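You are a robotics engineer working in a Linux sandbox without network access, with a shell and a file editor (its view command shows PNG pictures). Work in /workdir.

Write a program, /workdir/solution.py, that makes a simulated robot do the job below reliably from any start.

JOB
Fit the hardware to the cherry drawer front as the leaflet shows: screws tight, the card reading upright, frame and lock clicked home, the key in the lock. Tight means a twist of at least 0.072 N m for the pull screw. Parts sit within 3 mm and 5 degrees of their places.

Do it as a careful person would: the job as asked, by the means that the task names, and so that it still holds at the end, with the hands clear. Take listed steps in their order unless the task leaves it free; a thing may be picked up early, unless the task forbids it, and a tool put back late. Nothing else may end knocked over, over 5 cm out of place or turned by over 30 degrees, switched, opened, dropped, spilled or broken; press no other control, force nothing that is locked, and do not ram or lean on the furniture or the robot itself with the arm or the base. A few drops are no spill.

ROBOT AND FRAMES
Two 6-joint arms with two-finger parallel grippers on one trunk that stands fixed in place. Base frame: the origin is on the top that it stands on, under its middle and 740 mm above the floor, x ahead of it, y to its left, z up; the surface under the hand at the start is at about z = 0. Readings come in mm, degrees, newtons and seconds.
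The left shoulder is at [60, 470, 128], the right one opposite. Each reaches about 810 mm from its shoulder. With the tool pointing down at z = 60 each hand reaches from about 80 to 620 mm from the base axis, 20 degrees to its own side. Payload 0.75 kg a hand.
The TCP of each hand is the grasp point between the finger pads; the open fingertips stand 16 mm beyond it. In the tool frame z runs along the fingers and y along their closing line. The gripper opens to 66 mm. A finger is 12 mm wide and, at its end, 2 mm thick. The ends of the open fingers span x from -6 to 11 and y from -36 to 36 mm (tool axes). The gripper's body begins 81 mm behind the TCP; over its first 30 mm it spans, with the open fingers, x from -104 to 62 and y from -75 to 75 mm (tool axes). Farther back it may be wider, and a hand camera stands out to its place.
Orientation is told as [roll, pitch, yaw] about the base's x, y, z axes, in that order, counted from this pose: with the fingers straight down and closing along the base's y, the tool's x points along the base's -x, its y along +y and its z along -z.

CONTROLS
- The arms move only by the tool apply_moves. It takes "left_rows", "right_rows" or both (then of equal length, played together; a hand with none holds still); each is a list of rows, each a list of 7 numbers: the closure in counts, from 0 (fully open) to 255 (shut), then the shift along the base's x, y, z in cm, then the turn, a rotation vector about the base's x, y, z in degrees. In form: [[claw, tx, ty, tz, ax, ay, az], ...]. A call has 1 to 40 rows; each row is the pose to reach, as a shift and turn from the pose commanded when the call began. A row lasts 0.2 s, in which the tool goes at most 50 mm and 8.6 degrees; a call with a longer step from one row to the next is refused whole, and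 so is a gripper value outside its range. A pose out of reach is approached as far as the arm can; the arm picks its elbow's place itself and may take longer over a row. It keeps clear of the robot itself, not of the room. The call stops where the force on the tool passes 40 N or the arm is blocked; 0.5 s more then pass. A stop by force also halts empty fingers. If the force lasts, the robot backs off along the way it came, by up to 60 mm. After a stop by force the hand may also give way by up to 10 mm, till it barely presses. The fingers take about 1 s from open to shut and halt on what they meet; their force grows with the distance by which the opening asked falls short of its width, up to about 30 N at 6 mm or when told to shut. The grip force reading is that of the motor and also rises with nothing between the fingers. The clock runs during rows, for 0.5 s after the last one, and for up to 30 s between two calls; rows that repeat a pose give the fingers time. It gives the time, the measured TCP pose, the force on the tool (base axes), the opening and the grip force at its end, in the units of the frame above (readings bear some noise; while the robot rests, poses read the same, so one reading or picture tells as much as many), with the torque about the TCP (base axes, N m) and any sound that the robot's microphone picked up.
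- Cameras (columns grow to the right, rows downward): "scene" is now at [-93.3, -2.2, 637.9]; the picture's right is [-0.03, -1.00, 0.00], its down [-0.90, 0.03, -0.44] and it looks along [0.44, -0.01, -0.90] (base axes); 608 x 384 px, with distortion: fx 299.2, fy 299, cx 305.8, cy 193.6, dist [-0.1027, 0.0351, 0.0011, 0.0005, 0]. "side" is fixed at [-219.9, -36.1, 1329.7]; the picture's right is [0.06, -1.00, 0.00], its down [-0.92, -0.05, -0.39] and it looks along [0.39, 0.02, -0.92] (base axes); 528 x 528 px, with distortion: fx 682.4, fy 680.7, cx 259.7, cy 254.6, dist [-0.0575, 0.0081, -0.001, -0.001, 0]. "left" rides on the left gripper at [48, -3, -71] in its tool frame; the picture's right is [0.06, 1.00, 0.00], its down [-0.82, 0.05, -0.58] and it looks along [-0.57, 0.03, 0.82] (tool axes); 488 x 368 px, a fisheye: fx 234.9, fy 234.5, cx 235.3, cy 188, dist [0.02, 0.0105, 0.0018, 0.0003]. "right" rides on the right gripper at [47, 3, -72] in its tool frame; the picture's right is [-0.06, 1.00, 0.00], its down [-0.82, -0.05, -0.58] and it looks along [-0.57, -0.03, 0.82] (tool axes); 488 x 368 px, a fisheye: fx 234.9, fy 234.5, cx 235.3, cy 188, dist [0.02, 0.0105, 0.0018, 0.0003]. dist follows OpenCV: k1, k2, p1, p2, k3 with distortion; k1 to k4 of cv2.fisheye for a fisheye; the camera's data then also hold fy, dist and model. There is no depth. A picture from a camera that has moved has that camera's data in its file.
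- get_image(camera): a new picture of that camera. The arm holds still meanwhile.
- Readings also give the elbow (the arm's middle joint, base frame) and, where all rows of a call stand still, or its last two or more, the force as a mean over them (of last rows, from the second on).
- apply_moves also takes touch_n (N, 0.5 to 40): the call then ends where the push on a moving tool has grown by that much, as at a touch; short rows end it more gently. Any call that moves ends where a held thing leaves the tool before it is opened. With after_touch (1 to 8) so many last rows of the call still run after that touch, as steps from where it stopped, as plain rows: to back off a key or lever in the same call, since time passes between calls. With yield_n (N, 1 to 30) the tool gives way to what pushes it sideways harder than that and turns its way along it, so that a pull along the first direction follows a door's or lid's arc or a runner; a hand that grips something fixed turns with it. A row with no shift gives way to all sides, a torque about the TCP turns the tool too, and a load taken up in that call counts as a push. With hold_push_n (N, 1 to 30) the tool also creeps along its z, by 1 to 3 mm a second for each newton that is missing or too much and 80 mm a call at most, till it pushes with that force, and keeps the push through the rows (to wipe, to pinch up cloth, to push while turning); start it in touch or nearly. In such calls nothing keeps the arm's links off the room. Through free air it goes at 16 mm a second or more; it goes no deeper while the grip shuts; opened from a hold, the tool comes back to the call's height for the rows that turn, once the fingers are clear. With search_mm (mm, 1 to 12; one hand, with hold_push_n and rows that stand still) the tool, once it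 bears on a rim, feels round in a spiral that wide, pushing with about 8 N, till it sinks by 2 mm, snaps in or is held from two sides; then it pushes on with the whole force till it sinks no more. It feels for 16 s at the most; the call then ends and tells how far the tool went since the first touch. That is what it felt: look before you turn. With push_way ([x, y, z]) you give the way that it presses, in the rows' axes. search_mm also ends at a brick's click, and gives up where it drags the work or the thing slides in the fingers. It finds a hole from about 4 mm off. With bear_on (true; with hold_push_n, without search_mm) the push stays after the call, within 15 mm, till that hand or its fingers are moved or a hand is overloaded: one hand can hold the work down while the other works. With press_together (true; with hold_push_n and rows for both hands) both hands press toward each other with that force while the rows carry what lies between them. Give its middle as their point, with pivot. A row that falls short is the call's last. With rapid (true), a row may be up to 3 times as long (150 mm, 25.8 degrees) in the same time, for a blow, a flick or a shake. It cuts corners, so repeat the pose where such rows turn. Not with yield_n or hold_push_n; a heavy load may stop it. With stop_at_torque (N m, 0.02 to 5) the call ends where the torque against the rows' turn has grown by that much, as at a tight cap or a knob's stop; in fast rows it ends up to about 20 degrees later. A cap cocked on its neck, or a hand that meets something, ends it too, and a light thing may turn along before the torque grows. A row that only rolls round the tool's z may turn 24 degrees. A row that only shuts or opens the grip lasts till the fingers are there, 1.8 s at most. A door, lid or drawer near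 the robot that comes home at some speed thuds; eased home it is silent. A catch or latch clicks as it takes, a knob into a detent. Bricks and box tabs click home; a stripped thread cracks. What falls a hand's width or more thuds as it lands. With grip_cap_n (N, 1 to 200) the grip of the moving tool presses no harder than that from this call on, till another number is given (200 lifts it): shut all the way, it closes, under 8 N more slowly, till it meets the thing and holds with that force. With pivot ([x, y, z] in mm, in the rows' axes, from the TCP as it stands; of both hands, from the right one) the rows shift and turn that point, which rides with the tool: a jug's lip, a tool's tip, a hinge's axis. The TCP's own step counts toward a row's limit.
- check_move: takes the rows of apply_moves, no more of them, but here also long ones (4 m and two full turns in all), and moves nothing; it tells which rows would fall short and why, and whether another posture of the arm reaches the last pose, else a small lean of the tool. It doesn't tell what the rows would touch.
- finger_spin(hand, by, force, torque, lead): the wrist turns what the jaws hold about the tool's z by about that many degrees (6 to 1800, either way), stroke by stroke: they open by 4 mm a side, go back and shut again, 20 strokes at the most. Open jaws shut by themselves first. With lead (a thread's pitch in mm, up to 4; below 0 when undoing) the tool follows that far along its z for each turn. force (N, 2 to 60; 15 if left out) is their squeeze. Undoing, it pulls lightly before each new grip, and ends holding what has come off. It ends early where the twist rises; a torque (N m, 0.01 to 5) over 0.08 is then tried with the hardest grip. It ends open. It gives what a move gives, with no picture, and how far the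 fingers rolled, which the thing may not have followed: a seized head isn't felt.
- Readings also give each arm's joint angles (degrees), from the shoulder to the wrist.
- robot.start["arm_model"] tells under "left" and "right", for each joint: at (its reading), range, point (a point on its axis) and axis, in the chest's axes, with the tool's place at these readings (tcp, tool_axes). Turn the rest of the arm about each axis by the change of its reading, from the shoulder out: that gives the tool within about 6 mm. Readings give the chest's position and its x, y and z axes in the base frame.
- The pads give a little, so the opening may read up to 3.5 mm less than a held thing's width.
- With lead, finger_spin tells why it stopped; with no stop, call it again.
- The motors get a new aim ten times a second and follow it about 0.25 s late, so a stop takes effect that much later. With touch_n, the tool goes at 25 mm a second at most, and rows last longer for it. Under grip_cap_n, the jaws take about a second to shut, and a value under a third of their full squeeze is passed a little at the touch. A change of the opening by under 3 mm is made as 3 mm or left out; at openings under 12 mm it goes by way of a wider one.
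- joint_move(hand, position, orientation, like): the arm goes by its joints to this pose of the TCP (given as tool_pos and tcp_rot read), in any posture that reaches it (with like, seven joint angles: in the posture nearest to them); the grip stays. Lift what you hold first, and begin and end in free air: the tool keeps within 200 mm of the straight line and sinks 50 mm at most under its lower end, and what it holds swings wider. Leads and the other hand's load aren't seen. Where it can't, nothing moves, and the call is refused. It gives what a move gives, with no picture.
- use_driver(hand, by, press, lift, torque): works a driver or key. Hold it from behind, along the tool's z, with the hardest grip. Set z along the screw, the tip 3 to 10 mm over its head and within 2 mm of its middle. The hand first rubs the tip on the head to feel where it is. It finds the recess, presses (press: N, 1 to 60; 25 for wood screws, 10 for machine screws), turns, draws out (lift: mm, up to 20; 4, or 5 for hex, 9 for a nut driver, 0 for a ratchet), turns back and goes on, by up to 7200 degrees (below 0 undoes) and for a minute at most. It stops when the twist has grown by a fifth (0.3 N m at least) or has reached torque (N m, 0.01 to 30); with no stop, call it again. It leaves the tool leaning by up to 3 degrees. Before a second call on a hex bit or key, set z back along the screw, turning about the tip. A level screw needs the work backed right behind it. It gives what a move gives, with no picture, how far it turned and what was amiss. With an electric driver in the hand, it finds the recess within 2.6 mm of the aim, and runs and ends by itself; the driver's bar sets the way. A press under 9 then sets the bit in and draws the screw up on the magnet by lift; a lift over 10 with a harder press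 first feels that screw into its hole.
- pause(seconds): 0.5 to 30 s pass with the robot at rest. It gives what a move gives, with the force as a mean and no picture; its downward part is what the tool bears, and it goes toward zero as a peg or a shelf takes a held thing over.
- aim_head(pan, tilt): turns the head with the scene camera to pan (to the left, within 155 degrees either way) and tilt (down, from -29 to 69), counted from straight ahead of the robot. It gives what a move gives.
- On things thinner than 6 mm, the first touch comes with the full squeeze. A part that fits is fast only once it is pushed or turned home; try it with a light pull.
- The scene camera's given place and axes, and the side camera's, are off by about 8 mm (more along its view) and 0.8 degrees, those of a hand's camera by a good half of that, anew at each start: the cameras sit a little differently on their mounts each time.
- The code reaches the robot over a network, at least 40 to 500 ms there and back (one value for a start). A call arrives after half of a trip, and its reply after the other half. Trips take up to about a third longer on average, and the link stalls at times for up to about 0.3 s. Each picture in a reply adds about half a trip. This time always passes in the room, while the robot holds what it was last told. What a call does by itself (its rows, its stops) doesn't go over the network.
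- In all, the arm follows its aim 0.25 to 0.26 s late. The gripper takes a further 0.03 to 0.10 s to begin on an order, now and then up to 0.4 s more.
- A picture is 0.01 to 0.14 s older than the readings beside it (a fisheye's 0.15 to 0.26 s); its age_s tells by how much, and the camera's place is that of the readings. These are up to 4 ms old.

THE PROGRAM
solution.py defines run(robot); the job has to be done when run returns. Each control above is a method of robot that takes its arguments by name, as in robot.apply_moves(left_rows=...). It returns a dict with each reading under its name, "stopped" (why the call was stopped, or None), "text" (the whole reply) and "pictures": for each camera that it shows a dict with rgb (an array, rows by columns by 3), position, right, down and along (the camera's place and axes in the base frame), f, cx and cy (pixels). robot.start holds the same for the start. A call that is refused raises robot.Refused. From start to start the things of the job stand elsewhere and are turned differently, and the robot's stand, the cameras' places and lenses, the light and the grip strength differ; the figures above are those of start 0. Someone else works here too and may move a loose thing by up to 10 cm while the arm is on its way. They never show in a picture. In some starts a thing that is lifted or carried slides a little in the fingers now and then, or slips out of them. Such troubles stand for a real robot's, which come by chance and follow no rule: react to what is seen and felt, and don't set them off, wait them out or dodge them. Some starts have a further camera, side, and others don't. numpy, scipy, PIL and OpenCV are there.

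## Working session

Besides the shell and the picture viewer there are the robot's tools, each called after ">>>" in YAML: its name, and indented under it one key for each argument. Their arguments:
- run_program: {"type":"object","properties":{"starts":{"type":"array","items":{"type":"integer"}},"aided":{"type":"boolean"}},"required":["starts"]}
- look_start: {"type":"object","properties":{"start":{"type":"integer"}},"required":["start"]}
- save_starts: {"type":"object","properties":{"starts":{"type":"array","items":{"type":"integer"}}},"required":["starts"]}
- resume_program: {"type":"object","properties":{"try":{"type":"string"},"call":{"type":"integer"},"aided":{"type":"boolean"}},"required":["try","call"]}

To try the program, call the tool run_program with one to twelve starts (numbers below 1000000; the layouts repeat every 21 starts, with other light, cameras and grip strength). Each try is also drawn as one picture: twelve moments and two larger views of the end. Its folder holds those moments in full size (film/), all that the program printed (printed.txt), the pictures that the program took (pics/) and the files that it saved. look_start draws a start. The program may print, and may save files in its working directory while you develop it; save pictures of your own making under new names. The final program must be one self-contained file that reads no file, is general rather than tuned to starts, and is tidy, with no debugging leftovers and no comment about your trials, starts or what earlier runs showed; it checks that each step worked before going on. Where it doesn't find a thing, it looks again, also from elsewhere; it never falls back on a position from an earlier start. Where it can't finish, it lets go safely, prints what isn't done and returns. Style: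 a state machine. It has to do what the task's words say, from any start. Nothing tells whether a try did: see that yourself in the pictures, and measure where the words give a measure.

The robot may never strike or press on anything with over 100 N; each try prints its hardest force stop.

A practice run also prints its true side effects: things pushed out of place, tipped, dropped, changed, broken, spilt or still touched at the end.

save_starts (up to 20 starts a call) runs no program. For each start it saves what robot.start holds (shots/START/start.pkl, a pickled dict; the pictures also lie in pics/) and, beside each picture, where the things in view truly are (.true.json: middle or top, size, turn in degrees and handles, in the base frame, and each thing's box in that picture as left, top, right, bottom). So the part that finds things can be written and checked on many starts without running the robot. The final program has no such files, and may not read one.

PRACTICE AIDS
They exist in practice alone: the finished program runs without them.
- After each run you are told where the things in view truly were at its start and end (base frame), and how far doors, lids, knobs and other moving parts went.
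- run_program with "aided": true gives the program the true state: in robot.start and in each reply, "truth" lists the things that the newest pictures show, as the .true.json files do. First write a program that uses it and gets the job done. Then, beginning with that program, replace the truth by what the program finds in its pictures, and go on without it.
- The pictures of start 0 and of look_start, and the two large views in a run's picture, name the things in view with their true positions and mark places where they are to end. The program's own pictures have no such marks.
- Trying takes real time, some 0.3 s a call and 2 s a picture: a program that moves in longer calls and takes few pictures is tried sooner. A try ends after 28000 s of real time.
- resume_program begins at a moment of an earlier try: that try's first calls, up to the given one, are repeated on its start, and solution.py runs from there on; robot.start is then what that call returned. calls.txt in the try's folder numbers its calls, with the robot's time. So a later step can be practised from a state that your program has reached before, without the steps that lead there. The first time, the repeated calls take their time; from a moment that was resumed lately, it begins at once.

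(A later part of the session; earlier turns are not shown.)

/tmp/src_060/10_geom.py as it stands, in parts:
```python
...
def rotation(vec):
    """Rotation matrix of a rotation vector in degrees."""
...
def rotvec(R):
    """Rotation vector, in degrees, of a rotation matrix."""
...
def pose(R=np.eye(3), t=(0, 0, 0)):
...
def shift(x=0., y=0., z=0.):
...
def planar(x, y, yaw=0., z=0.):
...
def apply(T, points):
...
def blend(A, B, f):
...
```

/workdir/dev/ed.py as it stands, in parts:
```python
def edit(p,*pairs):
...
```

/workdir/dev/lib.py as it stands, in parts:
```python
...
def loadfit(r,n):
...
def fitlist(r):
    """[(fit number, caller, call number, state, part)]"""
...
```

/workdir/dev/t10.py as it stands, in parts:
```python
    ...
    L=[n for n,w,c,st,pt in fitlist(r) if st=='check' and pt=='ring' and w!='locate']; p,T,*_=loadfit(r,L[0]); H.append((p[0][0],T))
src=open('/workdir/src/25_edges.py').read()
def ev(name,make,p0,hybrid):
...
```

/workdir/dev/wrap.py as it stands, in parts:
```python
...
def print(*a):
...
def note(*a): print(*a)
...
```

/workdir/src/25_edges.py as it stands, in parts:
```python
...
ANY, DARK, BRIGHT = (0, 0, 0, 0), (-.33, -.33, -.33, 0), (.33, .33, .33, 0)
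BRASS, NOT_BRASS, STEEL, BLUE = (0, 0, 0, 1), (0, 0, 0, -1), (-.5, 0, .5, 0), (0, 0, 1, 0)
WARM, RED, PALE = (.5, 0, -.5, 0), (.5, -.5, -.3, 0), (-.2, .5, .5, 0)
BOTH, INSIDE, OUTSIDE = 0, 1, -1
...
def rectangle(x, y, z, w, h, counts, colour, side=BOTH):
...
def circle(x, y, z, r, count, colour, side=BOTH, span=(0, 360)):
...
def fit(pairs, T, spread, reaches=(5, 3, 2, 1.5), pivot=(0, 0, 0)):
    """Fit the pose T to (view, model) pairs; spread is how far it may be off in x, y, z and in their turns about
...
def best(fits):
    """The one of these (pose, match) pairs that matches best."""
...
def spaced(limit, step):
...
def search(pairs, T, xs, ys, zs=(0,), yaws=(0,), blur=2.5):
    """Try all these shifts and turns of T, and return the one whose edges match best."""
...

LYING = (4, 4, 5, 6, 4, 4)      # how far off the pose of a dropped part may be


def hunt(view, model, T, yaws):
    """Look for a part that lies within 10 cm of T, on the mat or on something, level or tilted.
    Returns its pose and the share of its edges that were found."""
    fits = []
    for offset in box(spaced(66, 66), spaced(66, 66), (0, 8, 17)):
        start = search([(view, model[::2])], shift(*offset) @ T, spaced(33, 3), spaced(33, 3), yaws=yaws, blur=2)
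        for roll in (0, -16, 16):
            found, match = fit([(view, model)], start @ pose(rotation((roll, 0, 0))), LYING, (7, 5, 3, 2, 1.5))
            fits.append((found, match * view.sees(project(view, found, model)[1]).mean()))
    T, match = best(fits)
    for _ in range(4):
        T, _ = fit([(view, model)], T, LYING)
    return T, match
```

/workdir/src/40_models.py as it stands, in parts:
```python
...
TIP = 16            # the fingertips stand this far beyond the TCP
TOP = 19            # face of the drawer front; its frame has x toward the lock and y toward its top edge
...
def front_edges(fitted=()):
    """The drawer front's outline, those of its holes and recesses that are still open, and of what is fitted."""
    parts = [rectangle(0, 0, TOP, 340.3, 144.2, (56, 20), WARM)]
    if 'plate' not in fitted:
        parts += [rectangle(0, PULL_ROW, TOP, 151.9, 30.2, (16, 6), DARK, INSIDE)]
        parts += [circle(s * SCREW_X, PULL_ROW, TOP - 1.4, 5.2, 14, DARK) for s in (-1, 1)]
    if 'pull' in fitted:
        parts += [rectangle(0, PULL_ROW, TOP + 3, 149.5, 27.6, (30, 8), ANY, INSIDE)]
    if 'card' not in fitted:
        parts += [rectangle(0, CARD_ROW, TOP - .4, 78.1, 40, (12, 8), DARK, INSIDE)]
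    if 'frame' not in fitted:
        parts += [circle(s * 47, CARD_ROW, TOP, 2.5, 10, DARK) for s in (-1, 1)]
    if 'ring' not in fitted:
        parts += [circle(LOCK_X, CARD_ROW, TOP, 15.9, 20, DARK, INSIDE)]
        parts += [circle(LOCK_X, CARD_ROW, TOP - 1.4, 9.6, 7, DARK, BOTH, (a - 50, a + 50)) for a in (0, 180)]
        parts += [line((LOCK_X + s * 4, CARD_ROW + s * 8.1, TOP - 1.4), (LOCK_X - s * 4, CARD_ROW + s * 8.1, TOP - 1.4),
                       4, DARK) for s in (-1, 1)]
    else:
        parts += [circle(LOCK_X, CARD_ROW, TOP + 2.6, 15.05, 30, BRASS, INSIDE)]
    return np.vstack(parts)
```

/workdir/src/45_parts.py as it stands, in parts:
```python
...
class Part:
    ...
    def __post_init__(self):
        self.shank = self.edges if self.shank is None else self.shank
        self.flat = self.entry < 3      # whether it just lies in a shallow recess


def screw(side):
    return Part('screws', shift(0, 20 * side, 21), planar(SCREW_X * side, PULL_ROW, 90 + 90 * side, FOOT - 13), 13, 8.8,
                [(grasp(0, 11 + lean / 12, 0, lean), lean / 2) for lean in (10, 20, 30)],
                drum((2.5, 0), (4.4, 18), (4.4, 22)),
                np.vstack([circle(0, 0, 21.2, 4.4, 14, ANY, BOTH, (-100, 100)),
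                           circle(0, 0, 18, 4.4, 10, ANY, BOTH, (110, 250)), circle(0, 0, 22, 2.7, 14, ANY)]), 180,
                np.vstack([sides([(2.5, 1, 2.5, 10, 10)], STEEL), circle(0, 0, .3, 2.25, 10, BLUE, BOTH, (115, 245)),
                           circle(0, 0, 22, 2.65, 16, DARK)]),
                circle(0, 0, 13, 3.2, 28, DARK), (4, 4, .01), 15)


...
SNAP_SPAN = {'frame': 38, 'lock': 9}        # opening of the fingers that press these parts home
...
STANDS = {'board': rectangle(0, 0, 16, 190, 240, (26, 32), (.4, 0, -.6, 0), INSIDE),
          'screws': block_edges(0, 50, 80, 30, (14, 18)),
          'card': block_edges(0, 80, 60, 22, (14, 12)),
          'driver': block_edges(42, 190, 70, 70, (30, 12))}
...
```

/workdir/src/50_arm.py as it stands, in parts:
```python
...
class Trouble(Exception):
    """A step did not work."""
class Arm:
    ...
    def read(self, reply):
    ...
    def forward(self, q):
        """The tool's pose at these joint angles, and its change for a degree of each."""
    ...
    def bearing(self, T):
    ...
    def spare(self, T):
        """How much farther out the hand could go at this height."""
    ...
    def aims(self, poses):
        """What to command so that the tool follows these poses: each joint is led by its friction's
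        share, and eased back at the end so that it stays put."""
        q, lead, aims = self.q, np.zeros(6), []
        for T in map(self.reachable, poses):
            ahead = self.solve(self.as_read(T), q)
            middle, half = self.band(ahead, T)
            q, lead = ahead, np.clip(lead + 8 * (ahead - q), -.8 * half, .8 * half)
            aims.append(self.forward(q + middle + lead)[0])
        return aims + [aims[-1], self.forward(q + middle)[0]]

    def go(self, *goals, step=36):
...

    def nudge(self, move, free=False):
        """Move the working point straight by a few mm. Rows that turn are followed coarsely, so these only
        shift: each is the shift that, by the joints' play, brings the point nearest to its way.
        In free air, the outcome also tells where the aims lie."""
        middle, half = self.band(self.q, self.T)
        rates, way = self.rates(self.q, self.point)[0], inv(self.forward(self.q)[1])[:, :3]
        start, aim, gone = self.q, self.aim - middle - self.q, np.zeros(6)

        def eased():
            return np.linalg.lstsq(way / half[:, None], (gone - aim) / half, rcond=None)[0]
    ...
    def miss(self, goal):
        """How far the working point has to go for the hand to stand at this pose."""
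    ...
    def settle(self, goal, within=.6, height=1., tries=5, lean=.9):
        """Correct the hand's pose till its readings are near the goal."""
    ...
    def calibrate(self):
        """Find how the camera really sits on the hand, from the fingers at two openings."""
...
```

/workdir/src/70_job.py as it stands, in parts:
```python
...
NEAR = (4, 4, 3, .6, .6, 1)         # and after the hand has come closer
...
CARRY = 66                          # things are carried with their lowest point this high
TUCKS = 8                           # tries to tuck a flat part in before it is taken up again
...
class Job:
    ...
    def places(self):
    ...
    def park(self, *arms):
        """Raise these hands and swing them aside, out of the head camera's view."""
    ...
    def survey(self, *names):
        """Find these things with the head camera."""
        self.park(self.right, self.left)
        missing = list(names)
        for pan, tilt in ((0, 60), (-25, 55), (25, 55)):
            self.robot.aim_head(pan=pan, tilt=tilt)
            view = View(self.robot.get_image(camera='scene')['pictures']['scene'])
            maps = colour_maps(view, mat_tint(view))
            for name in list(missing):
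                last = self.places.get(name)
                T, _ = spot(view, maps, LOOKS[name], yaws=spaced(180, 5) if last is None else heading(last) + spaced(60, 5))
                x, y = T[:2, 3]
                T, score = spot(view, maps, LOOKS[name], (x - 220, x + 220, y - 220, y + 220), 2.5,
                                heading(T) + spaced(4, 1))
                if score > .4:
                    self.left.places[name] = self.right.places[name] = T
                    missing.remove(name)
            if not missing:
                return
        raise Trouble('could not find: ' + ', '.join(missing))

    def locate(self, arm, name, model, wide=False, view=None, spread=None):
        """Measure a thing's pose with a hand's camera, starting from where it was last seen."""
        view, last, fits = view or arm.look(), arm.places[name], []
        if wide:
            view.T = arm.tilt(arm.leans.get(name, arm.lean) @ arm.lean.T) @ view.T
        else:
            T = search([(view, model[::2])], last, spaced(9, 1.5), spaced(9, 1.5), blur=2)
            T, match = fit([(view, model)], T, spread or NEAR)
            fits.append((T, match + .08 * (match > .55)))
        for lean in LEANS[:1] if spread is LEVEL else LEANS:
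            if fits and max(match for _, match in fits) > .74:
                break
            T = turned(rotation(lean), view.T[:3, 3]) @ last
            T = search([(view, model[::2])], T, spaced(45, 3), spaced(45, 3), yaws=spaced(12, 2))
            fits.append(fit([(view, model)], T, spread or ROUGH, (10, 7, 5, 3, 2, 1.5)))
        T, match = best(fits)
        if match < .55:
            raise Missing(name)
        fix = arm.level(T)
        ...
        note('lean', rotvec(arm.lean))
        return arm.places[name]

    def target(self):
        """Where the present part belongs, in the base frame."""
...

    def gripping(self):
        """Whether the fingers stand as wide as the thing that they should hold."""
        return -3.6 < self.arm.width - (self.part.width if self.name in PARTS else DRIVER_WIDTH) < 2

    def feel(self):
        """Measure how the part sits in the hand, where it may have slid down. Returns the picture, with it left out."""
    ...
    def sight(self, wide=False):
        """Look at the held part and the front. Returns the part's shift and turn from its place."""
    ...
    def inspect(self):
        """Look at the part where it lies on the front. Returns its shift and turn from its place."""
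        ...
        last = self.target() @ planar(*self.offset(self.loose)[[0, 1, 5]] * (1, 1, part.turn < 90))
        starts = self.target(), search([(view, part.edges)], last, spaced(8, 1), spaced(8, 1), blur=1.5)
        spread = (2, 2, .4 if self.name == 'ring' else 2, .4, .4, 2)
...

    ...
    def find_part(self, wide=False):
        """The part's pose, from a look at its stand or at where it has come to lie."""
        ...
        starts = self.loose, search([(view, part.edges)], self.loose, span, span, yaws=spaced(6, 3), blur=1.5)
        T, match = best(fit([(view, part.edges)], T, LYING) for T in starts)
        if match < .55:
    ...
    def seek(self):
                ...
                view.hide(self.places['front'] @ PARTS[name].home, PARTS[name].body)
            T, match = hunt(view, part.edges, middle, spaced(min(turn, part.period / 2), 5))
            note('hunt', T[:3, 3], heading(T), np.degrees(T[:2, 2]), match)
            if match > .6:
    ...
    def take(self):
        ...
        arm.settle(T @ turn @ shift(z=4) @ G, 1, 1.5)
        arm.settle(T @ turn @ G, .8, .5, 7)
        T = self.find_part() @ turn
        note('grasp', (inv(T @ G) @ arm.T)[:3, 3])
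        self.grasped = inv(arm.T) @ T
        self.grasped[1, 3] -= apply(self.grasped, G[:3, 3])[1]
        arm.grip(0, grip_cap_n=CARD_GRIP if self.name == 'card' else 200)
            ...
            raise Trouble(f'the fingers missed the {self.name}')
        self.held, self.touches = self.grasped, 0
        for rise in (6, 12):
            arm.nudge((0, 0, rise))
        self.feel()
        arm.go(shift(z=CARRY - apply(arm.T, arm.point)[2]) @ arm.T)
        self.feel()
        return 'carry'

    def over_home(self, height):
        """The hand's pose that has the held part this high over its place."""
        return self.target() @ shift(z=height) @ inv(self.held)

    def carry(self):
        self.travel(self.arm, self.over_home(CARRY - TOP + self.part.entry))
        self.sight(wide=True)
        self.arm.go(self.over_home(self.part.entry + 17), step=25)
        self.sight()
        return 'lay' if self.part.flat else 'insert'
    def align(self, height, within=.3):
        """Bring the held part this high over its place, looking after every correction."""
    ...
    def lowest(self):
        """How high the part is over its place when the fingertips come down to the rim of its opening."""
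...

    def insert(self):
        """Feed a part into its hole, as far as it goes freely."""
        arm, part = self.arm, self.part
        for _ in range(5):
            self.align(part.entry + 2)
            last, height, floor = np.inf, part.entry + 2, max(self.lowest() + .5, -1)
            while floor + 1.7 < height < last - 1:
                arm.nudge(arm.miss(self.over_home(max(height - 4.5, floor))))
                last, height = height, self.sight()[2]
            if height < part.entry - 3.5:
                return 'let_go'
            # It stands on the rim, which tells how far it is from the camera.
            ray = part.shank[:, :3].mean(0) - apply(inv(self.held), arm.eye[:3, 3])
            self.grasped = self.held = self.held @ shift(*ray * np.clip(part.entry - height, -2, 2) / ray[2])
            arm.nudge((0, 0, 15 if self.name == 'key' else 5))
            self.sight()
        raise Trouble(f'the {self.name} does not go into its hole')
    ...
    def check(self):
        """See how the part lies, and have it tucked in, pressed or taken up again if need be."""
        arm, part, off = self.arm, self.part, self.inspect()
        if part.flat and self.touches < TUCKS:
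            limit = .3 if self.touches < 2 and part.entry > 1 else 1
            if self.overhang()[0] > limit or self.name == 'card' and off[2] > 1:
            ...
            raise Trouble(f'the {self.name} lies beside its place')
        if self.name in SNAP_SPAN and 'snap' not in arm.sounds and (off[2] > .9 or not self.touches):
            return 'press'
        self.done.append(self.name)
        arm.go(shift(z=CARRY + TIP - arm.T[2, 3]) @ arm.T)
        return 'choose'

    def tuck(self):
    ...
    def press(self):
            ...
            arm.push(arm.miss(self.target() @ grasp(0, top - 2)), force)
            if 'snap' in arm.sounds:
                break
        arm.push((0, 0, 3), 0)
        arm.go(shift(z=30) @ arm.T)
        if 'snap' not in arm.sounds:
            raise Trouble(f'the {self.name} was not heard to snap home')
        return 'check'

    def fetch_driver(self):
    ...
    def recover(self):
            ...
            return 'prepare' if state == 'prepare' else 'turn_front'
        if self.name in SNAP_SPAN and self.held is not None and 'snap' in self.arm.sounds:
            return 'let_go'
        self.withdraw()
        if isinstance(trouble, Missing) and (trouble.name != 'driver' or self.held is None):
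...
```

View /tmp/m.png

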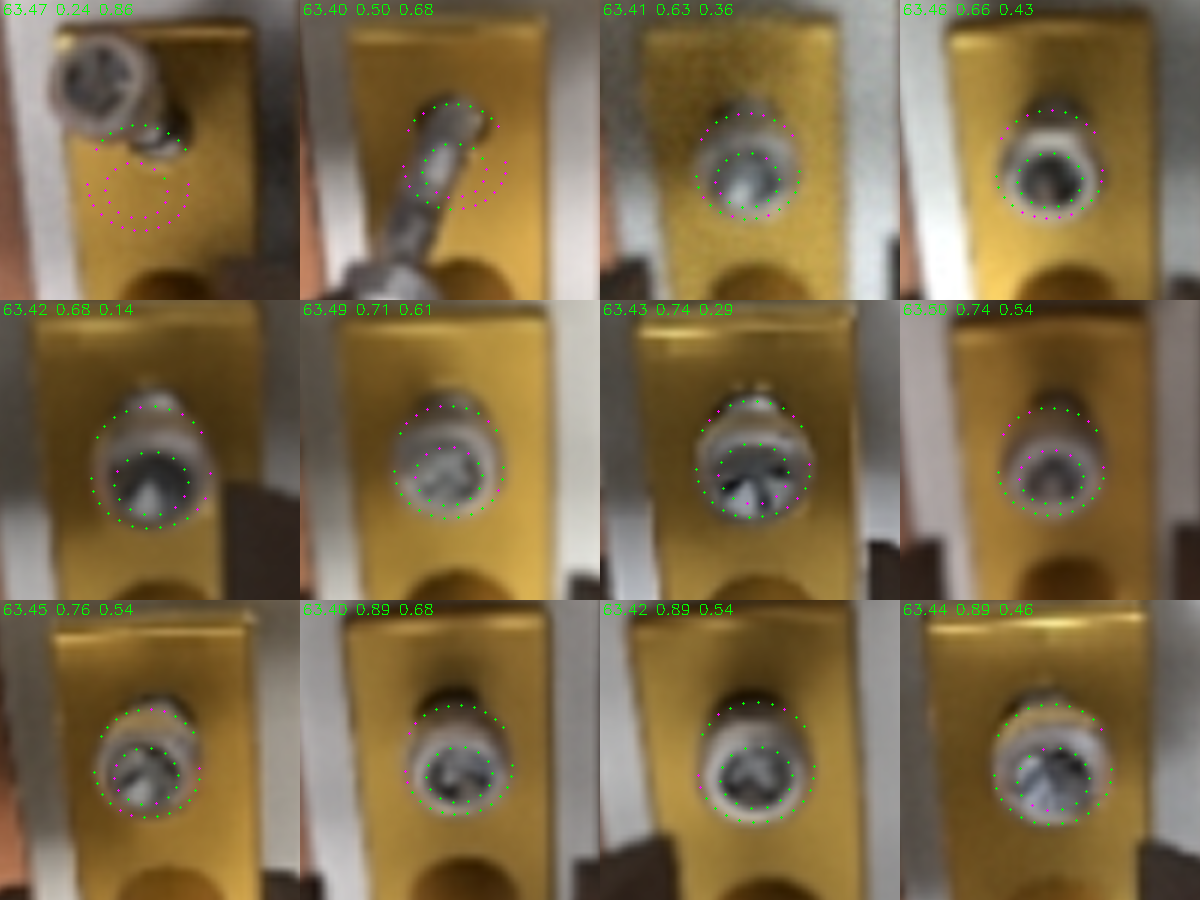

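```bash
cd /workdir && cat > /tmp/t.py <<'E'
exec(open('/workdir/dev/lib.py').read())
P=PARTS['near screw']
Ms={'now':P.edges,
 'nb':np.vstack([circle(0,0,21.2,4.3,20,NOT_BRASS,BOTH,(-115,115)),circle(0,0,22,2.7,14,ANY)]),
 'nb only':np.vstack([circle(0,0,21.2,4.3,24,NOT_BRASS,BOTH,(-115,115))]),
 'nb+':np.vstack([circle(0,0,21.2,4.2,24,NOT_BRASS,BOTH,(-115,115)),circle(0,0,22,2.7,10,DARK)]),
 'steel':np.vstack([circle(0,0,21.2,4.2,24,STEEL,BOTH,(-115,115)),circle(0,0,22,2.7,10,DARK)]),
 'steel only':np.vstack([circle(0,0,21.2,4.2,24,STEEL,BOTH,(-115,115))])}
for state,who,sp in(('check','best',(2,2,2,.4,.4,2)),('take','find_part',(2,2,.2,.1,.1,1))):
  res={k:[] for k in Ms}; V=[]
  for r in (60,61,63):
   for d in sorted(glob.glob(f'/workdir/runs/{r:03d}_start*')):
    s=d.split('start')[1]; fl=[f for f in fitlist(f'{r}.{s}') if f[3]==state and f[1] in(who,'inspect') and 'screw' in f[4]]
    for f in fl[::2]:
        pairs,T,spread,T2,m=loadfit(f'{r}.{s}',f[0]); v=pairs[0][0]
        V.append((v,T2))
        for k,M in Ms.items():
            T3,m=fit([(v,M)],T,sp); res[k].append((round(m,2),f'{r}.{s}',*(inv(T)@T3)[:3,3]))
  for k in Ms:
    a=sorted(res[k]); d=np.array([x[2:] for x in a])
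    print(state,k,len(a),[x[:2] for x in a[:5]],'med',a[len(a)//2][0],np.median(d,0),d[2:].std(0))
E
python3 /tmp/t.py
```

```text
check now 56 [(0.24, '63.47'), (0.5, '63.40'), (0.55, '60.23'), (0.59, '61.29'), (0.63, '60.21')] med 0.78 [-0.25 -0.05 -0.5 ] [0.34 0.24 0.56]
check nb 56 [(0.0, '63.47'), (0.21, '63.40'), (0.63, '61.29'), (0.65, '61.34'), (0.65, '61.38')] med 0.79 [-0.2  -0.11 -0.55] [0.6  0.26 0.87]
check nb only 56 [(0.0, '63.47'), (0.25, '63.40'), (0.5, '63.45'), (0.62, '60.21'), (0.62, '60.24')] med 0.88 [-0.14 -0.2  -0.89] [0.6  0.32 0.8 ]
check nb+ 56 [(0.0, '63.47'), (0.24, '63.40'), (0.68, '60.21'), (0.7, '63.42'), (0.71, '61.30')] med 0.79 [-0.25 -0.15 -0.34] [0.63 0.28 0.91]
check steel 56 [(0.0, '63.47'), (0.15, '63.40'), (0.59, '61.30'), (0.68, '61.31'), (0.71, '63.43')] med 0.91 [-0.67 -0.    0.35] [0.4  0.26 0.57]
check steel only 56 [(0.0, '63.40'), (0.0, '63.47'), (0.67, '61.31'), (0.88, '61.32'), (0.88, '61.35')] med 0.96 [-0.59  0.    0.34] [0.35 0.27 0.49]
take now 112 [(0.47, '61.38'), (0.5, '60.25'), (0.5, '63.41'), (0.5, '63.45'), (0.53, '63.41')] med 0.68 [-0.14  0.07 -0.01] [0.41 0.26 0.01]
take nb 112 [(0.47, '63.47'), (0.56, '60.24'), (0.59, '61.38'), (0.59, '63.43'), (0.62, '60.21')] med 0.82 [ 0.05 -0.01 -0.01] [0.5  0.29 0.02]
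take nb only 112 [(0.54, '63.41'), (0.62, '63.45'), (0.62, '63.49'), (0.67, '61.32'), (0.67, '61.36')] med 0.92 [-0.03 -0.05 -0.01] [0.6  0.36 0.01]
take nb+ 112 [(0.5, '60.21'), (0.53, '63.49'), (0.59, '63.47'), (0.62, '61.28'), (0.62, '63.41')] med 0.91 [ 0.11 -0.01 -0.01] [0.57 0.35 0.01]
take steel 112 [(0.26, '63.47'), (0.38, '60.21'), (0.38, '63.41'), (0.41, '61.31'), (0.41, '61.35')] med 0.82 [ 0.42 -0.19  0.01] [0.49 0.33 0.01]
take steel only 112 [(0.0, '63.47'), (0.33, '60.21'), (0.33, '61.35'), (0.38, '60.22'), (0.38, '61.29')] med 0.83 [ 0.52 -0.28  0.  ] [0.52 0.36 0.01]
```

```bash
cd /workdir && cat > /tmp/t.py <<'E'
exec(open('/workdir/dev/lib.py').read())
for r in (61,63):
   for d in sorted(glob.glob(f'/workdir/runs/{r:03d}_start*')):
    s=d.split('start')[1]; out=[]
    for pt in('near screw','far screw'):
        fl=[f for f in fitlist(f'{r}.{s}') if f[3]=='take' and f[4]==pt]
        fe=[f for f in fl if f[1] in('feel','<listcomp>')]
        if not fe: continue
        lo=[f for f in fl if f[1]=='locate' and f[0]<fe[0][0]][-1]
        stand=loadfit(f'{r}.{s}',lo[0])[3]; v=loadfit(f'{r}.{s}',fe[0][0])[0][0][0]
        fs=[fit([(v,STANDS['screws'])],shift(z=z)@stand,NEAR) for z in(0,8,16)]
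        out.append(' '.join(f'{T[2,3]-stand[2,3]:.0f}/{m:.2f}' for T,m in fs)+f' held {loadfit(f"{r}.{s}",fe[0][0])[4]:.2f}')
    print(r,s,' | '.join(out))
E
python3 /tmp/t.py
```

```text
61 27 -0/1.00 8/0.82 16/0.79 held 1.00 | -0/0.94 6/0.65 16/0.62 held 0.91
61 28 -0/1.00 8/0.91 16/0.83 held 0.87 | -0/1.00 8/0.43 16/0.00 held 0.93
61 29 -1/0.95 8/0.74 16/0.32 held 0.93 | -0/0.88 8/0.27 16/0.00 held 0.91
61 30 -0/1.00 8/0.38 16/0.00 held 0.83 | 0/0.98 7/0.62 16/0.00 held 0.82
61 31 -1/1.00 8/0.84 16/0.56 held 0.64 | -0/0.98 8/0.60 16/0.16 held 0.84
61 32 0/1.00 8/0.78 15/0.77 held 0.87 | 0/0.96 7/0.60 16/0.00 held 1.00
61 33 -0/1.00 7/0.69 16/0.35 held 0.91 | 0/1.00 0/1.00 16/0.79 held 0.91
61 34 -0/1.00 8/0.76 16/0.45 held 0.96 | -0/0.92 6/0.65 16/0.63 held 0.91
61 35 -0/1.00 -0/1.00 16/0.00 held 0.94 | -0/1.00 7/0.48 16/0.37 held 0.68
61 36 -0/1.00 8/0.82 16/0.77 held 0.83 | -0/1.00 7/0.60 16/0.36 held 0.89
61 37 -0/0.97 8/0.84 16/0.72 held 0.93 | -0/1.00 7/0.64 16/0.00 held 1.00
61 38 -1/1.00 8/0.82 15/0.79 held 0.93 | -0/1.00 8/0.62 16/0.00 held 0.93
63 39 
63 40 -0/1.00 8/0.84 16/0.36 held 0.98 | -0/0.98 8/0.63 16/0.58 held 0.87
63 41 -1/0.14 8/0.11 16/0.10 held 0.91 | -1/0.88 8/0.49 16/0.00 held 0.93
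63 42 0/1.00 8/0.86 16/0.81 held 0.76 | -0/1.00 8/0.64 16/0.00 held 0.76
63 43 0/0.95 8/0.71 16/0.67 held 0.98 | -1/0.96 8/0.38 16/0.37 held 0.86
63 44 -0/0.95 8/0.74 16/0.26 held 0.84 | -0/0.96 7/0.60 16/0.00 held 0.80
63 45 -0/1.00 8/0.77 15/0.76 held 0.89 | -0/0.94 8/0.42 16/0.53 held 0.87
63 46 0/1.00 8/0.86 16/0.78 held 0.89 | -0/1.00 8/0.63 16/0.00 held 0.76
63 47 -0/1.00 8/0.84 16/0.81 held 0.93 | 0/0.64 15/1.00 15/1.00 held 0.29
63 48 -1/1.00 8/0.78 15/0.76 held 0.95 | -0/0.96 8/0.61 16/0.60 held 0.87
63 49 -0/0.95 8/0.82 16/0.76 held 0.93 | 1/0.96 5/0.68 16/0.00 held 0.76
63 50 -0/0.96 8/0.62 16/0.00 held 0.79 | -0/1.00 8/0.62 16/0.00 held 0.98
```

```bash
cd /workdir && python3 - <<'E'
exec(open('/workdir/dev/lib.py').read())
fl=[f for f in fitlist('63.41') if f[3]=='take' and f[4]=='near screw']
print([(f[0],f[1],round(loadfit('63.41',f[0])[4],2)) for f in fl])
E
awk '/=== take near screw/,/=== carry near screw/' runs/063_start41/log.txt | grep "locate\|grasp" | cut -c1-150
```

```text
[(107, 'locate', 0.71), (108, 'locate', 0.74), (109, 'find_part', 0.53), (110, 'locate', 0.77), (111, 'find_part', 0.61), (112, 'locate', 0.78), (113, 'find_part', 0.71), (114, 'locate', 0.61), (115, 'locate', 0.55), (116, 'locate', 0.17), (117, 'locate', 0.25), (118, 'locate', 0.49), (119, 'locate', 0.19), (120, 'locate', 0.24), (121, 'locate', 0.2), (122, 'locate', 0.17), (123, 'locate', 0.22), (124, 'locate', 0.18), (125, 'locate', 0.13), (126, 'locate', 0.21), (127, 'locate', 0.18), (128, 'locate', 0.24), (129, 'locate', 0.15), (130, 'locate', 0.22), (131, 'locate', 0.2), (132, 'locate', 0.22), (133, 'locate', 0.22), (134, 'locate', 0.18), (135, 'locate', 0.21), (136, 'locate', 0.25), (137, 'locate', 0.18), (138, 'locate', 0.19), (139, 'locate', 0.2), (140, 'find_part', 0.42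), (141, 'feel', 0.91), (142, 'feel', 0.74), (143, 'feel', 0.16), (144, 'feel', 0.77), (145, 'feel', 0.6), (146, 'feel', 0.39)]
> grasp gap 150.07965640264305 spin 4.894519656109821 [-2.78  0.   27.59] [  0. -10.   0.]
   fit107 locate match 0.71 d [-1.42 -0.01 -0.33] [ 0.93  1.02 -0.51] at [ 168.42 -266.68   -0.33] yaw -96.52 tilt [-1.04 -0.91]
   fit108 locate match 0.74 d [ 0.79 -1.06  2.  ] [-0.86  1.62 -2.67] at [ 167.77 -266.86   -0.15] yaw -96.68 tilt [0.71 0.31]
> grasp gap 152.87237753121485 spin 0.29958174642962376 [-2.78  0.   27.59] [  0. -10.   0.]
   fit110 locate match 0.77 d [ 0.26 -0.44 -0.17] [-0.05  0.07  0.52] at [ 168.91 -266.37   -0.11] yaw -96.17 tilt [ 0.04 -0.07]
   fit112 locate match 0.78 d [-1.44 -0.39  0.22] [-0.42  0.99  0.1 ] at [ 168.57 -266.5     0.12] yaw -96.06 tilt [ 0.32 -1.03]
   fit114 locate match 0.61 d [-0.08 -0.16 -0.22] [ 0.06 -0.38 -0.26] at [ 168.77 -267.55    0.02] yaw -96.32 tilt [-0.01  0.39]
   fit115 locate match 0.55 d [ 0.2  -0.15 -0.25] [ 0.   -1.38 -0.67] at [ 168.75 -267.83   -0.01] yaw -96.73 tilt [0.15 1.38]
   fit116 locate match 0.17 d [0.17 0.14 0.46] [ 0.04  0.23 -2.78] at [ 164.31 -298.43   -0.16] yaw -102.83 tilt [-0.09  1.79]
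   fit117 locate match 0.25 d [-2.    2.18 -3.96] [ 2.1   0.75 -2.75] at [ 167.05 -298.29   -2.35] yaw -96.84 tilt [-4.16 -0.55]
   fit118 locate match 0.49 d [ 3.17 -0.29  1.48] [-0.77 -3.07 -3.06] at [ 167.62 -267.91    0.19] yaw -95.15 tilt [2.96 3.01]
   fit119 locate match 0.19 d [ 0.03  2.22 -2.4 ] [1.98 0.55 2.29] at [ 166.48 -296.56   -1.38] yaw -95.84 tilt [-2.04 -2.3 ]
   fit120 locate match 0.24 d [-1.77  1.79 -2.77] [ 1.99  0.93 -3.07] at [ 166.83 -299.61   -1.99] yaw -97.05 tilt [-4.07  1.27]
   fit121 locate match 0.20 d [1.53 0.02 2.74] [1.16 2.25 0.45] at [ 164.95 -300.3     0.74] yaw -95.63 tilt [ 0.62 -0.12]
   fit122 locate match 0.17 d [-0.36  1.36 -3.54] [-0.96 -0.16 -1.9 ] at [ 164.6  -295.11   -1.18] yaw -103.96 tilt [-1.03 -2.06]
   fit123 locate match 0.22 d [3.15 0.91 1.02] [ 1.57 -1.43  0.36] at [ 165.   -300.      0.47] yaw -95.69 tilt [ 0.58 -0.41]
   fit124 locate match 0.18 d [ 0.02 -0.23  1.14] [ 0.05  0.99 -3.02] at [ 164.5  -299.28   -0.42] yaw -103.05 tilt [-0.25  3.04]
   fit125 locate match 0.13 d [-4.54  4.76 -7.85] [ 2.11 -0.32  5.51] at [ 211.03 -305.41   -1.95] yaw -102.60 tilt [-5.93  0.86]
   fit126 locate match 0.21 d [ 1.29 -0.13  3.8 ] [ 1.66  1.85 -1.22] at [ 164.67 -299.26    1.04] yaw -95.31 tilt [ 2.2 -1.7]
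   fit127 locate match 0.18 d [ 0.78  2.44 -2.86] [ 2.23  0.99 -1.  ] at [ 168.1  -299.37   -1.39] yaw -87.24 tilt [-2.16 -5.11]
   fit128 locate match 0.24 d [-2.54  1.57 -1.87] [ 2.02  2.49 -3.29] at [ 166.87 -299.92   -2.03] yaw -97.19 tilt [-4.26  1.72]
   fit129 locate match 0.15 d [ 0.53 -1.85  3.01] [ 0.01 -0.16 -0.02] at [ 167.03 -303.06    0.2 ] yaw -88.15 tilt [1.99 4.15]
   fit130 locate match 0.22 d [-1.42  1.82 -4.27] [ 0.54  0.97 -1.33] at [ 167.05 -299.44   -2.26] yaw -97.33 tilt [-4.65  1.1 ]
   fit131 locate match 0.20 d [ 0.75  0.15 -0.31] [0.71 0.46 0.08] at [ 164.89 -299.86   -3.91] yaw -94.04 tilt [3.26 1.59]
   fit132 locate match 0.22 d [2.65 0.21 1.11] [ 1.25 -2.51 -1.18] at [ 160.99 -300.89    4.17] yaw -97.36 tilt [-4.95  0.64]
   fit133 locate match 0.22 d [1.79 0.29 2.96] [ 1.83  0.4  -1.26] at [ 164.81 -298.83    0.89] yaw -95.32 tilt [ 2.14 -2.24]
   fit134 locate match 0.18 d [-1.32  5.35 -6.62] [ 3.6   1.63 -3.3 ] at [ 169.08 -297.28   -3.58] yaw -89.74 tilt [-5.51 -5.75]
   fit135 locate match 0.21 d [ 3.05 -0.38  0.78] [-0.03 -1.72 -1.3 ] at [ 164.77 -298.78    0.86] yaw -95.28 tilt [ 2.18 -2.29]
   fit136 locate match 0.25 d [-0.99  0.27 -2.58] [-0.21  0.84 -3.37] at [ 166.57 -301.17   -1.45] yaw -97.31 tilt [-3.87  3.14]
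   fit137 locate match 0.18 d [ 1.26  0.08 -0.18] [ 0.68 -0.12  0.43] at [ 164.97 -301.5    -4.62] yaw -93.71 tilt [3.33 4.16]
   fit138 locate match 0.19 d [3.   0.41 0.74] [ 1.13 -3.67 -0.67] at [ 160.84 -300.3     4.33] yaw -96.92 tilt [-4.71 -0.22]
   fit139 locate match 0.20 d [ 3.73 -0.93  3.17] [ 0.53 -2.5  -3.12] at [ 164.67 -299.64    1.62] yaw -95.07 tilt [ 3.63 -1.47]
> grasp [ 0.51  0.37 -0.26]
```

```bash
cd /workdir && cp -r src /tmp/src_063 && cat > /tmp/e.py <<'E'
import sys; sys.path.insert(0,'/workdir/dev')
from ed import edit
edit('src/40_models.py',
("""    parts = [rectangle(0, 0, TOP, 340.3, 144.2, (56, 20), WARM)]
""","""    parts = [rectangle(0, 0, TOP, 340.3, 144.2, (56, 20), WARM), rectangle(0, 0, .5, 340.3, 144.2, (40, 14), WARM, OUTSIDE)]
"""))
edit('src/45_parts.py',
("""                np.vstack([circle(0, 0, 21.2, 4.4, 14, ANY, BOTH, (-100, 100)),
                           circle(0, 0, 18, 4.4, 10, ANY, BOTH, (110, 250)), circle(0, 0, 22, 2.7, 14, ANY)]), 180,
""","""                np.vstack([circle(0, 0, 21.2, 4.2, 24, NOT_BRASS, BOTH, (-115, 115)), circle(0, 0, 22, 2.7, 10, DARK)]),
                180,
"""),
("""        self.flat = self.entry < 3      # whether it just lies in a shallow recess
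""","""        self.flat = self.entry < 3      # whether it just lies in a shallow recess
        self.long = self.body[:, 0].max() > 30      # whether its tilt shows in its edges
        self.lying = (4, 4, 5, 6, 4, 4) if self.long else (4, 4, 5, .5, .5, 4)      # how far off it may be if loose
"""))
edit('src/25_edges.py',
("""LYING = (4, 4, 5, 6, 4, 4)      # how far off the pose of a dropped part may be


def hunt(view, model, T, yaws):
""","""def hunt(view, model, T, yaws, rolls, spread):
"""),
("for roll in (0, -16, 16):","for roll in rolls:"),
("pose(rotation((roll, 0, 0))), LYING, (7","pose(rotation((roll, 0, 0))), spread, (7"),
("T, _ = fit([(view, model)], T, LYING)","T, _ = fit([(view, model)], T, spread)"))
edit('src/50_arm.py',
("""            aims.append(self.forward(q + middle + lead)[0])
        return aims + [aims[-1], self.forward(q + middle)[0]]
""","""            last, aim = aims[-1], self.forward(q + middle + lead)[0]
            count = int(max(norm(aim[:3, 3] - last[:3, 3]) / 49, norm(rotvec(aim[:3, :3] @ last[:3, :3].T)) / 8.4)) + 1
            aims += [blend(last, aim, (i + 1) / count) for i in range(count)]
        return aims[1:] + [aims[-1], self.forward(q + middle)[0]]
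"""),
("q, lead, aims = self.q, np.zeros(6), []","q, lead, aims = self.q, np.zeros(6), [self.forward(self.aim)[0]]"),
("""    def nudge(self, move, free=False):
""","""    def bend(self):
        \"\"\"Draw the hand in by its joints if the arm is all but stretched, as rows may not get it out of there.\"\"\"
        if self.spare(self.T) < 25:
            position = self.T[:3, 3] + rotation((0, 0, self.bearing(self.T))) @ (-50, 0, 15)
            self.read(self.robot.joint_move(hand=self.side, position=position.tolist(),
                                            orientation=self.reply[self.side + '_tcp_rot'],
                                            like=self.reply[self.side + '_joint angles']))

    def nudge(self, move, free=False):
"""))
edit('src/70_job.py',
("""            T = search([(view, model[::2])], last, spaced(9, 1.5), spaced(9, 1.5), blur=2)
            T, match = fit([(view, model)], T, spread or NEAR)
            fits.append((T, match + .08 * (match > .55)))
""","""            starts = last, search([(view, model[::2])], last, spaced(9, 1.5), spaced(9, 1.5), blur=2)
            T, match = best(fit([(view, model)], T, spread or NEAR) for T in starts)
            fits.append((T, match + .08 * (match > .55)))
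"""),
("starts = self.target(), search([(view, part.edges)], last,","starts = self.target(), self.loose, search([(view, part.edges)], last,"),
("""        self.park(self.right, self.left)
        for arm in (self.left, self.right):
            arm.calibrate()
""","""        for arm in (self.right, self.left):
            arm.bend()
            self.park(arm)
            arm.calibrate()
"""),
("T, LYING) for T in starts)","T, part.lying) for T in starts)"),
("""            T, match = hunt(view, part.edges, middle, spaced(min(turn, part.period / 2), 5))
""","""            T, match = hunt(view, part.edges, middle, spaced(min(turn, part.period / 2), 5),
                            spaced(16 * part.long, 16), part.lying)
"""),
("""        arm.settle(T @ turn @ G, .8, .5, 7)
        T = self.find_part() @ turn
        note('grasp', (inv(T @ G) @ arm.T)[:3, 3])
        self.grasped = inv(arm.T) @ T
""","""        within = .5 if part.width < 10 else .8
        for _ in range(3):
            arm.settle(T @ turn @ G, within, .5, 7)
            T = self.find_part()
            note('grasp', (inv(T @ turn @ G) @ arm.T)[:3, 3])
            if abs((inv(T @ turn @ G) @ arm.T)[1, 3]) < 1.5 * within:
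                break
        self.grasped = inv(arm.T) @ T @ turn
"""),
("""        self.held, self.touches = self.grasped, 0
        for rise in (6, 12):
            arm.nudge((0, 0, rise))
        self.feel()
        arm.go(""","""        self.held, self.touches = self.grasped, 0
        return 'lift'

    def lift(self):
        \"\"\"Draw the part off its stand. A screw that jams in its light block is set down again.\"\"\"
        arm, low = self.arm, self.arm.T
        for rise in (6, 12):
            arm.nudge((0, 0, rise))
        view = self.feel()
        if self.part.stand == 'screws' and self.loose is None:
            block = self.places['screws']
            stayed, came = (fit([(view, STANDS['screws'])], T, NEAR) for T in (block, arm.T @ inv(low) @ block))
            if came[1] > max(stayed[1] + .15, .8):
                arm.go(low, step=10)
                self.held = None
                raise Trouble(f'the {self.name} is jammed in its block')
        arm.go("""),
("""    def insert(self):
        \"\"\"Feed a part into its hole, as far as it goes freely.\"\"\"
        arm, part = self.arm, self.part
        for _ in range(5):
            self.align(part.entry + 2)
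            last, height, floor = np.inf, part.entry + 2, max(self.lowest() + .5, -1)
            while floor + 1.7 < height < last - 1:
                arm.nudge(arm.miss(self.over_home(max(height - 4.5, floor))))
                last, height = height, self.sight()[2]
            if height < part.entry - 3.5:
                return 'let_go'
            # It stands on the rim, which tells how far it is from the camera.
            ray = part.shank[:, :3].mean(0) - apply(inv(self.held), arm.eye[:3, 3])
            self.grasped = self.held = self.held @ shift(*ray * np.clip(part.entry - height, -2, 2) / ray[2])
            arm.nudge((0, 0, 15 if self.name == 'key' else 5))
""","""    def lower(self, height):
        \"\"\"Lower the held part from this height over its place till it is in or sticks. Returns its new height.\"\"\"
        last, floor = np.inf, max(self.lowest() + .5, -1)
        while floor + 1.7 < height < last - 1:
            self.arm.nudge(self.arm.miss(self.over_home(max(height - 4.5, floor))))
            last, height = height, self.sight()[2]
        return height

    def insert(self):
        \"\"\"Feed a part into its hole, as far as it goes freely.\"\"\"
        arm, part = self.arm, self.part
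        for _ in range(5):
            self.align(part.entry + 2)
            height = self.lower(part.entry + 2)
            for turn in (2.5, -2.5):
                # The lock's flats can catch on the hole under the ring.
                if self.name == 'lock' and height > part.entry / 2:
                    arm.go(self.target() @ planar(0, 0, turn, height - 1.5) @ inv(self.held))
                    height = self.lower(self.sight()[2])
            if height < part.entry / 2:
                return 'let_go'
            if self.name != 'lock':
                # It stands on the rim, which tells how far it is from the camera.
                ray = part.shank[:, :3].mean(0) - apply(inv(self.held), arm.eye[:3, 3])
                self.grasped = self.held = self.held @ shift(*ray * np.clip(part.entry - height, -3, 3) / ray[2])
            arm.nudge((0, 0, 15 if self.name == 'key' else 5 + 4 * (self.name == 'lock')))
"""),
("""        arm, part, off = self.arm, self.part, self.inspect()
        if part.flat and self.touches < TUCKS:
""","""        if self.snapped():
            return 'move_on'
        part, off = self.part, self.inspect()
        if part.flat and self.touches < TUCKS:
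"""),
("""        if self.name in SNAP_SPAN and 'snap' not in arm.sounds and (off[2] > .9 or not self.touches):
            return 'press'
        self.done.append(self.name)
        arm.go(shift(z=CARRY + TIP - arm.T[2, 3]) @ arm.T)
        return 'choose'
""","""        return 'press' if self.name in SNAP_SPAN and (off[2] > .9 or not self.touches) else 'move_on'

    def move_on(self):
        self.done.append(self.name)
        self.arm.rise(CARRY + TIP - self.arm.T[2, 3])
        return 'choose'
"""),
("""            if 'snap' in arm.sounds:
                break
""","""            if self.snapped():
                break
"""),
("""        if 'snap' not in arm.sounds:
            raise Trouble(f'the {self.name} was not heard to snap home')
        return 'check'
""","""        if not self.snapped():
            raise Trouble(f'the {self.name} was not heard to snap home')
        return 'move_on'
"""),
("""        if self.name in SNAP_SPAN and self.held is not None and 'snap' in self.arm.sounds:
            return 'let_go'
""","""        if self.snapped() and self.name not in self.done:
            return 'move_on' if self.held is None else 'let_go'
"""),
("""    def gripping(self):
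""","""    def snapped(self):
        \"\"\"Whether the present part has been heard to click home.\"\"\"
        return self.name in SNAP_SPAN and 'snap' in self.arm.sounds

    def gripping(self):
"""))
E
python3 /tmp/e.py && python3 build.py && grep -n "LYING" src/*.py dev/*.py; cat src/10_geom.py | sed -n 1,62p
```

```text
dev/t14.py:13:        for _ in range(4): G,m2=fit([(v,M)],G,LYING)
dev/t15.py:12:            for _ in range(4): G,m2=fit([(v,P.edges)],G,LYING)
import math
from dataclasses import dataclass

import cv2
import numpy as np
from numpy.linalg import inv, norm

DOWN = np.diag([-1., 1., -1.])      # tool axes with the fingers straight down


# ---------------------------------------------------------------- geometry

def rotation(vec):
    """Rotation matrix of a rotation vector in degrees."""
    return cv2.Rodrigues(np.radians(np.asarray(vec, float)))[0]


def rotvec(R):
    """Rotation vector, in degrees, of a rotation matrix."""
    axis = np.array([R[2, 1] - R[1, 2], R[0, 2] - R[2, 0], R[1, 0] - R[0, 1]]) / 2
    angle = math.atan2(norm(axis), (np.trace(R) - 1) / 2)
    return np.degrees(axis * angle / max(norm(axis), 1e-12))


def pose(R=np.eye(3), t=(0, 0, 0)):
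    T = np.eye(4)
    T[:3, :3], T[:3, 3] = R, t
    return T


def shift(x=0., y=0., z=0.):
    return pose(t=(x, y, z))


def planar(x, y, yaw=0., z=0.):
    return pose(rotation((0, 0, yaw)), (x, y, z))


def hand_down(x, y, z, yaw):
    return pose(rotation((0, 0, yaw)) @ DOWN, (x, y, z))


def apply(T, points):
    return np.asarray(points, float) @ T[:3, :3].T + T[:3, 3]


def turned(R, point):
    """The move that turns by R about a point."""
    return pose(R, point - R @ point)


def heading(T):
    """Yaw of a thing lying flat, or of a hand pointing down."""
    return math.degrees(math.atan2(-T[0, 1], T[1, 1]))


def wrap(angle, period=360.):
    return (angle + period / 2) % period - period / 2


def blend(A, B, f):
    return pose(rotation(f * rotvec(B[:3, :3] @ A[:3, :3].T)) @ A[:3, :3], A[:3, 3] + f * (B[:3, 3] - A[:3, 3]))
```

```bash
cd /workdir && python3 build.py resume=runs/063_start47/state_0186.pkl first=lift stop=fetch_driver
```

```text
(no output)
```

>>> resume_program:
  try: "063_start47"
  call: 181
  aided: true

```text
start 47: the program ran to its end; ended at 392 s after 56 calls; force stops 0; side effects: none; picture: runs/065_start47/film.png
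truly, at the start (base frame, mm): cherry drawer front middle [316.0, -47.0, 10.0], turned -112.0 degrees; pull backplate middle [312.0, 271.0, 26.0], turned -92.0 degrees; drawer pull middle [428.0, 266.0, 31.0], turned -92.0 degrees; label card middle [176.0, -336.0, 31.0], turned -55.0 degrees; lock ring middle [253.0, 273.0, 26.0], turned -92.0 degrees; drawer key middle [252.0, 213.0, 25.0], turned -92.0 degrees; pull screw middle [263.0, -298.0, 32.0], turned -96.0 degrees; pull screw middle [303.0, -302.0, 32.0], turned -96.0 degrees; card frame middle [373.0, 268.0, 16.0], turned -92.0 degrees; drawer lock middle [256.0, 333.0, 16.0], turned -92.0 degrees; electric cross screwdriver middle [444.0, -309.0, 159.0], turned -94.0 degrees; way bar (green end pushed in: it drives in; red: o middle [440.0, -308.0, 108.0], slid to 5.0 (shut -5.0, open 5.0); hardware board middle [338.0, 270.0, 14.0], turned -92.0 degrees; electric cross screwdriver shaft middle [445.0, -309.0, 55.0], turned to -0.0 degrees (shut 0.0, open 360.0); screw block middle [283.0, -300.0, 15.0], turned -96.0 degrees; drawer front leaflet middle [685.0, -48.0, 133.0], turned -84.0 degrees
truly, at the end (base frame, mm): cherry drawer front middle [259.0, -24.0, 10.0], turned 16.0 degrees; pull backplate middle [268.0, -56.0, 21.0], turned 16.0 degrees; drawer pull middle [268.0, -57.0, 37.0], turned 15.0 degrees; label card middle [176.0, -336.0, 31.0], turned -55.0 degrees; lock ring middle [253.0, 273.0, 26.0], turned -92.0 degrees; drawer key middle [252.0, 213.0, 25.0], turned -92.0 degrees; pull screw middle [211.0, -73.0, 24.0], turned -141.0 degrees; pull screw middle [326.0, -40.0, 24.0], turned 16.0 degrees; card frame middle [373.0, 268.0, 16.0], turned -92.0 degrees; drawer lock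 middle [256.0, 333.0, 16.0], turned -92.0 degrees; screw block middle [284.0, -300.0, 15.0], turned -97.0 degrees; way bar (green end pushed in: it drives in; red: o middle [440.0, -308.0, 108.0], slid to 5.0 (shut -5.0, open 5.0); electric cross screwdriver shaft middle [445.0, -309.0, 55.0], turned to -0.0 degrees (shut 0.0, open 360.0); electric cross screwdriver middle [444.0, -309.0, 159.0], turned -94.0 degrees; hardware board middle [338.0, 270.0, 14.0], turned -92.0 degrees; tool block middle [442.0, -351.0, 35.0], turned -94.0 degrees
truly, parts that move: way bar (green end pushed in: it drives in; red: o slides from -5 (shut) to 5 (open) mm: 5 at the start, 5 to 5 on the way, 5 at the end; electric cross screwdriver shaft turns from 0 (shut) to 360 (open) degrees: -0 at the start, -0 to -0 on the way, -0 at the end
192 Trouble in lift: the far screw is jammed in its block
242 Not done: tightening, card, frame, ring, lock, key
```

```bash
cd /workdir && python3 build.py resume=runs/063_start43/state_0476.pkl first=insert "patch=_al=Job.align; Job.align=lambda s,h,**k:(setattr(Job,'align',_al))"
```

```text
(no output)
```

>>> resume_program:
  try: "063_start43"
  call: 474
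  aided: true

```text
start 43: the program ran to its end; ended at 728 s after 2 calls; force stops 0; side effects: hw lock is still touched; picture: runs/066_start43/film.png
truly, at the start (base frame, mm): cherry drawer front middle [230.0, -6.0, 10.0], turned -100.0 degrees; pull backplate middle [402.0, 297.0, 26.0], turned -87.0 degrees; drawer pull middle [518.0, 303.0, 31.0], turned -87.0 degrees; label card middle [285.0, -395.0, 31.0], turned -99.0 degrees; lock ring middle [343.0, 295.0, 26.0], turned -87.0 degrees; drawer key middle [347.0, 235.0, 25.0], turned -87.0 degrees; pull screw middle [193.0, -251.0, 32.0], turned -101.0 degrees; pull screw middle [232.0, -259.0, 32.0], turned -101.0 degrees; card frame middle [463.0, 300.0, 16.0], turned -87.0 degrees; drawer lock middle [341.0, 355.0, 16.0], turned -87.0 degrees; hardware board middle [428.0, 298.0, 14.0], turned -87.0 degrees; electric cross screwdriver middle [377.0, -309.0, 159.0], turned -89.0 degrees; way bar (green end pushed in: it drives in; red: o middle [372.0, -309.0, 108.0], slid to 5.0 (shut -5.0, open 5.0); screw block middle [213.0, -255.0, 15.0], turned -101.0 degrees; electric cross screwdriver shaft middle [378.0, -309.0, 55.0], turned to -0.0 degrees (shut 0.0, open 360.0); drawer front leaflet middle [681.0, 56.0, 133.0], turned -88.0 degrees
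truly, at the end (base frame, mm): cherry drawer front middle [255.0, -1.0, 10.0], turned -5.0 degrees; pull backplate middle [252.0, -35.0, 20.0], turned -5.0 degrees; drawer pull middle [252.0, -36.0, 36.0], turned -5.0 degrees; label card middle [257.0, 30.0, 18.0], turned -4.0 degrees; lock ring middle [371.0, 22.0, 20.0], turned -4.0 degrees; drawer key middle [346.0, 235.0, 25.0], turned -87.0 degrees; pull screw middle [192.0, -31.0, 19.0], turned -45.0 degrees; pull screw middle [312.0, -40.0, 19.0], turned 154.0 degrees; card frame middle [257.0, 30.0, 19.0], turned -5.0 degrees; drawer lock middle [371.0, 22.0, 29.0], turned -13.0 degrees; cross screwdriver middle [380.0, -392.0, 101.0], turned -89.0 degrees; electric cross screwdriver middle [376.0, -309.0, 159.0], turned -89.0 degrees; way bar (green end pushed in: it drives in; red: o middle [372.0, -309.0, 108.0], slid to 5.0 (shut -5.0, open 5.0); card rest middle [285.0, -395.0, 15.0], turned -99.0 degrees; hardware board middle [427.0, 299.0, 14.0], turned -87.0 degrees; drawer front leaflet middle [681.0, 56.0, 133.0], turned -88.0 degrees
truly, parts that move: way bar (green end pushed in: it drives in; red: o slides from -5 (shut) to 5 (open) mm: 5 at the start, 5 to 5 on the way, 5 at the end; electric cross screwdriver shaft turns from 0 (shut) to 360 (open) degrees: -0 at the start, -4889.5 to -0 on the way, -4889.3 at the end
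EXC NameError("name '_al' is not defined")
```

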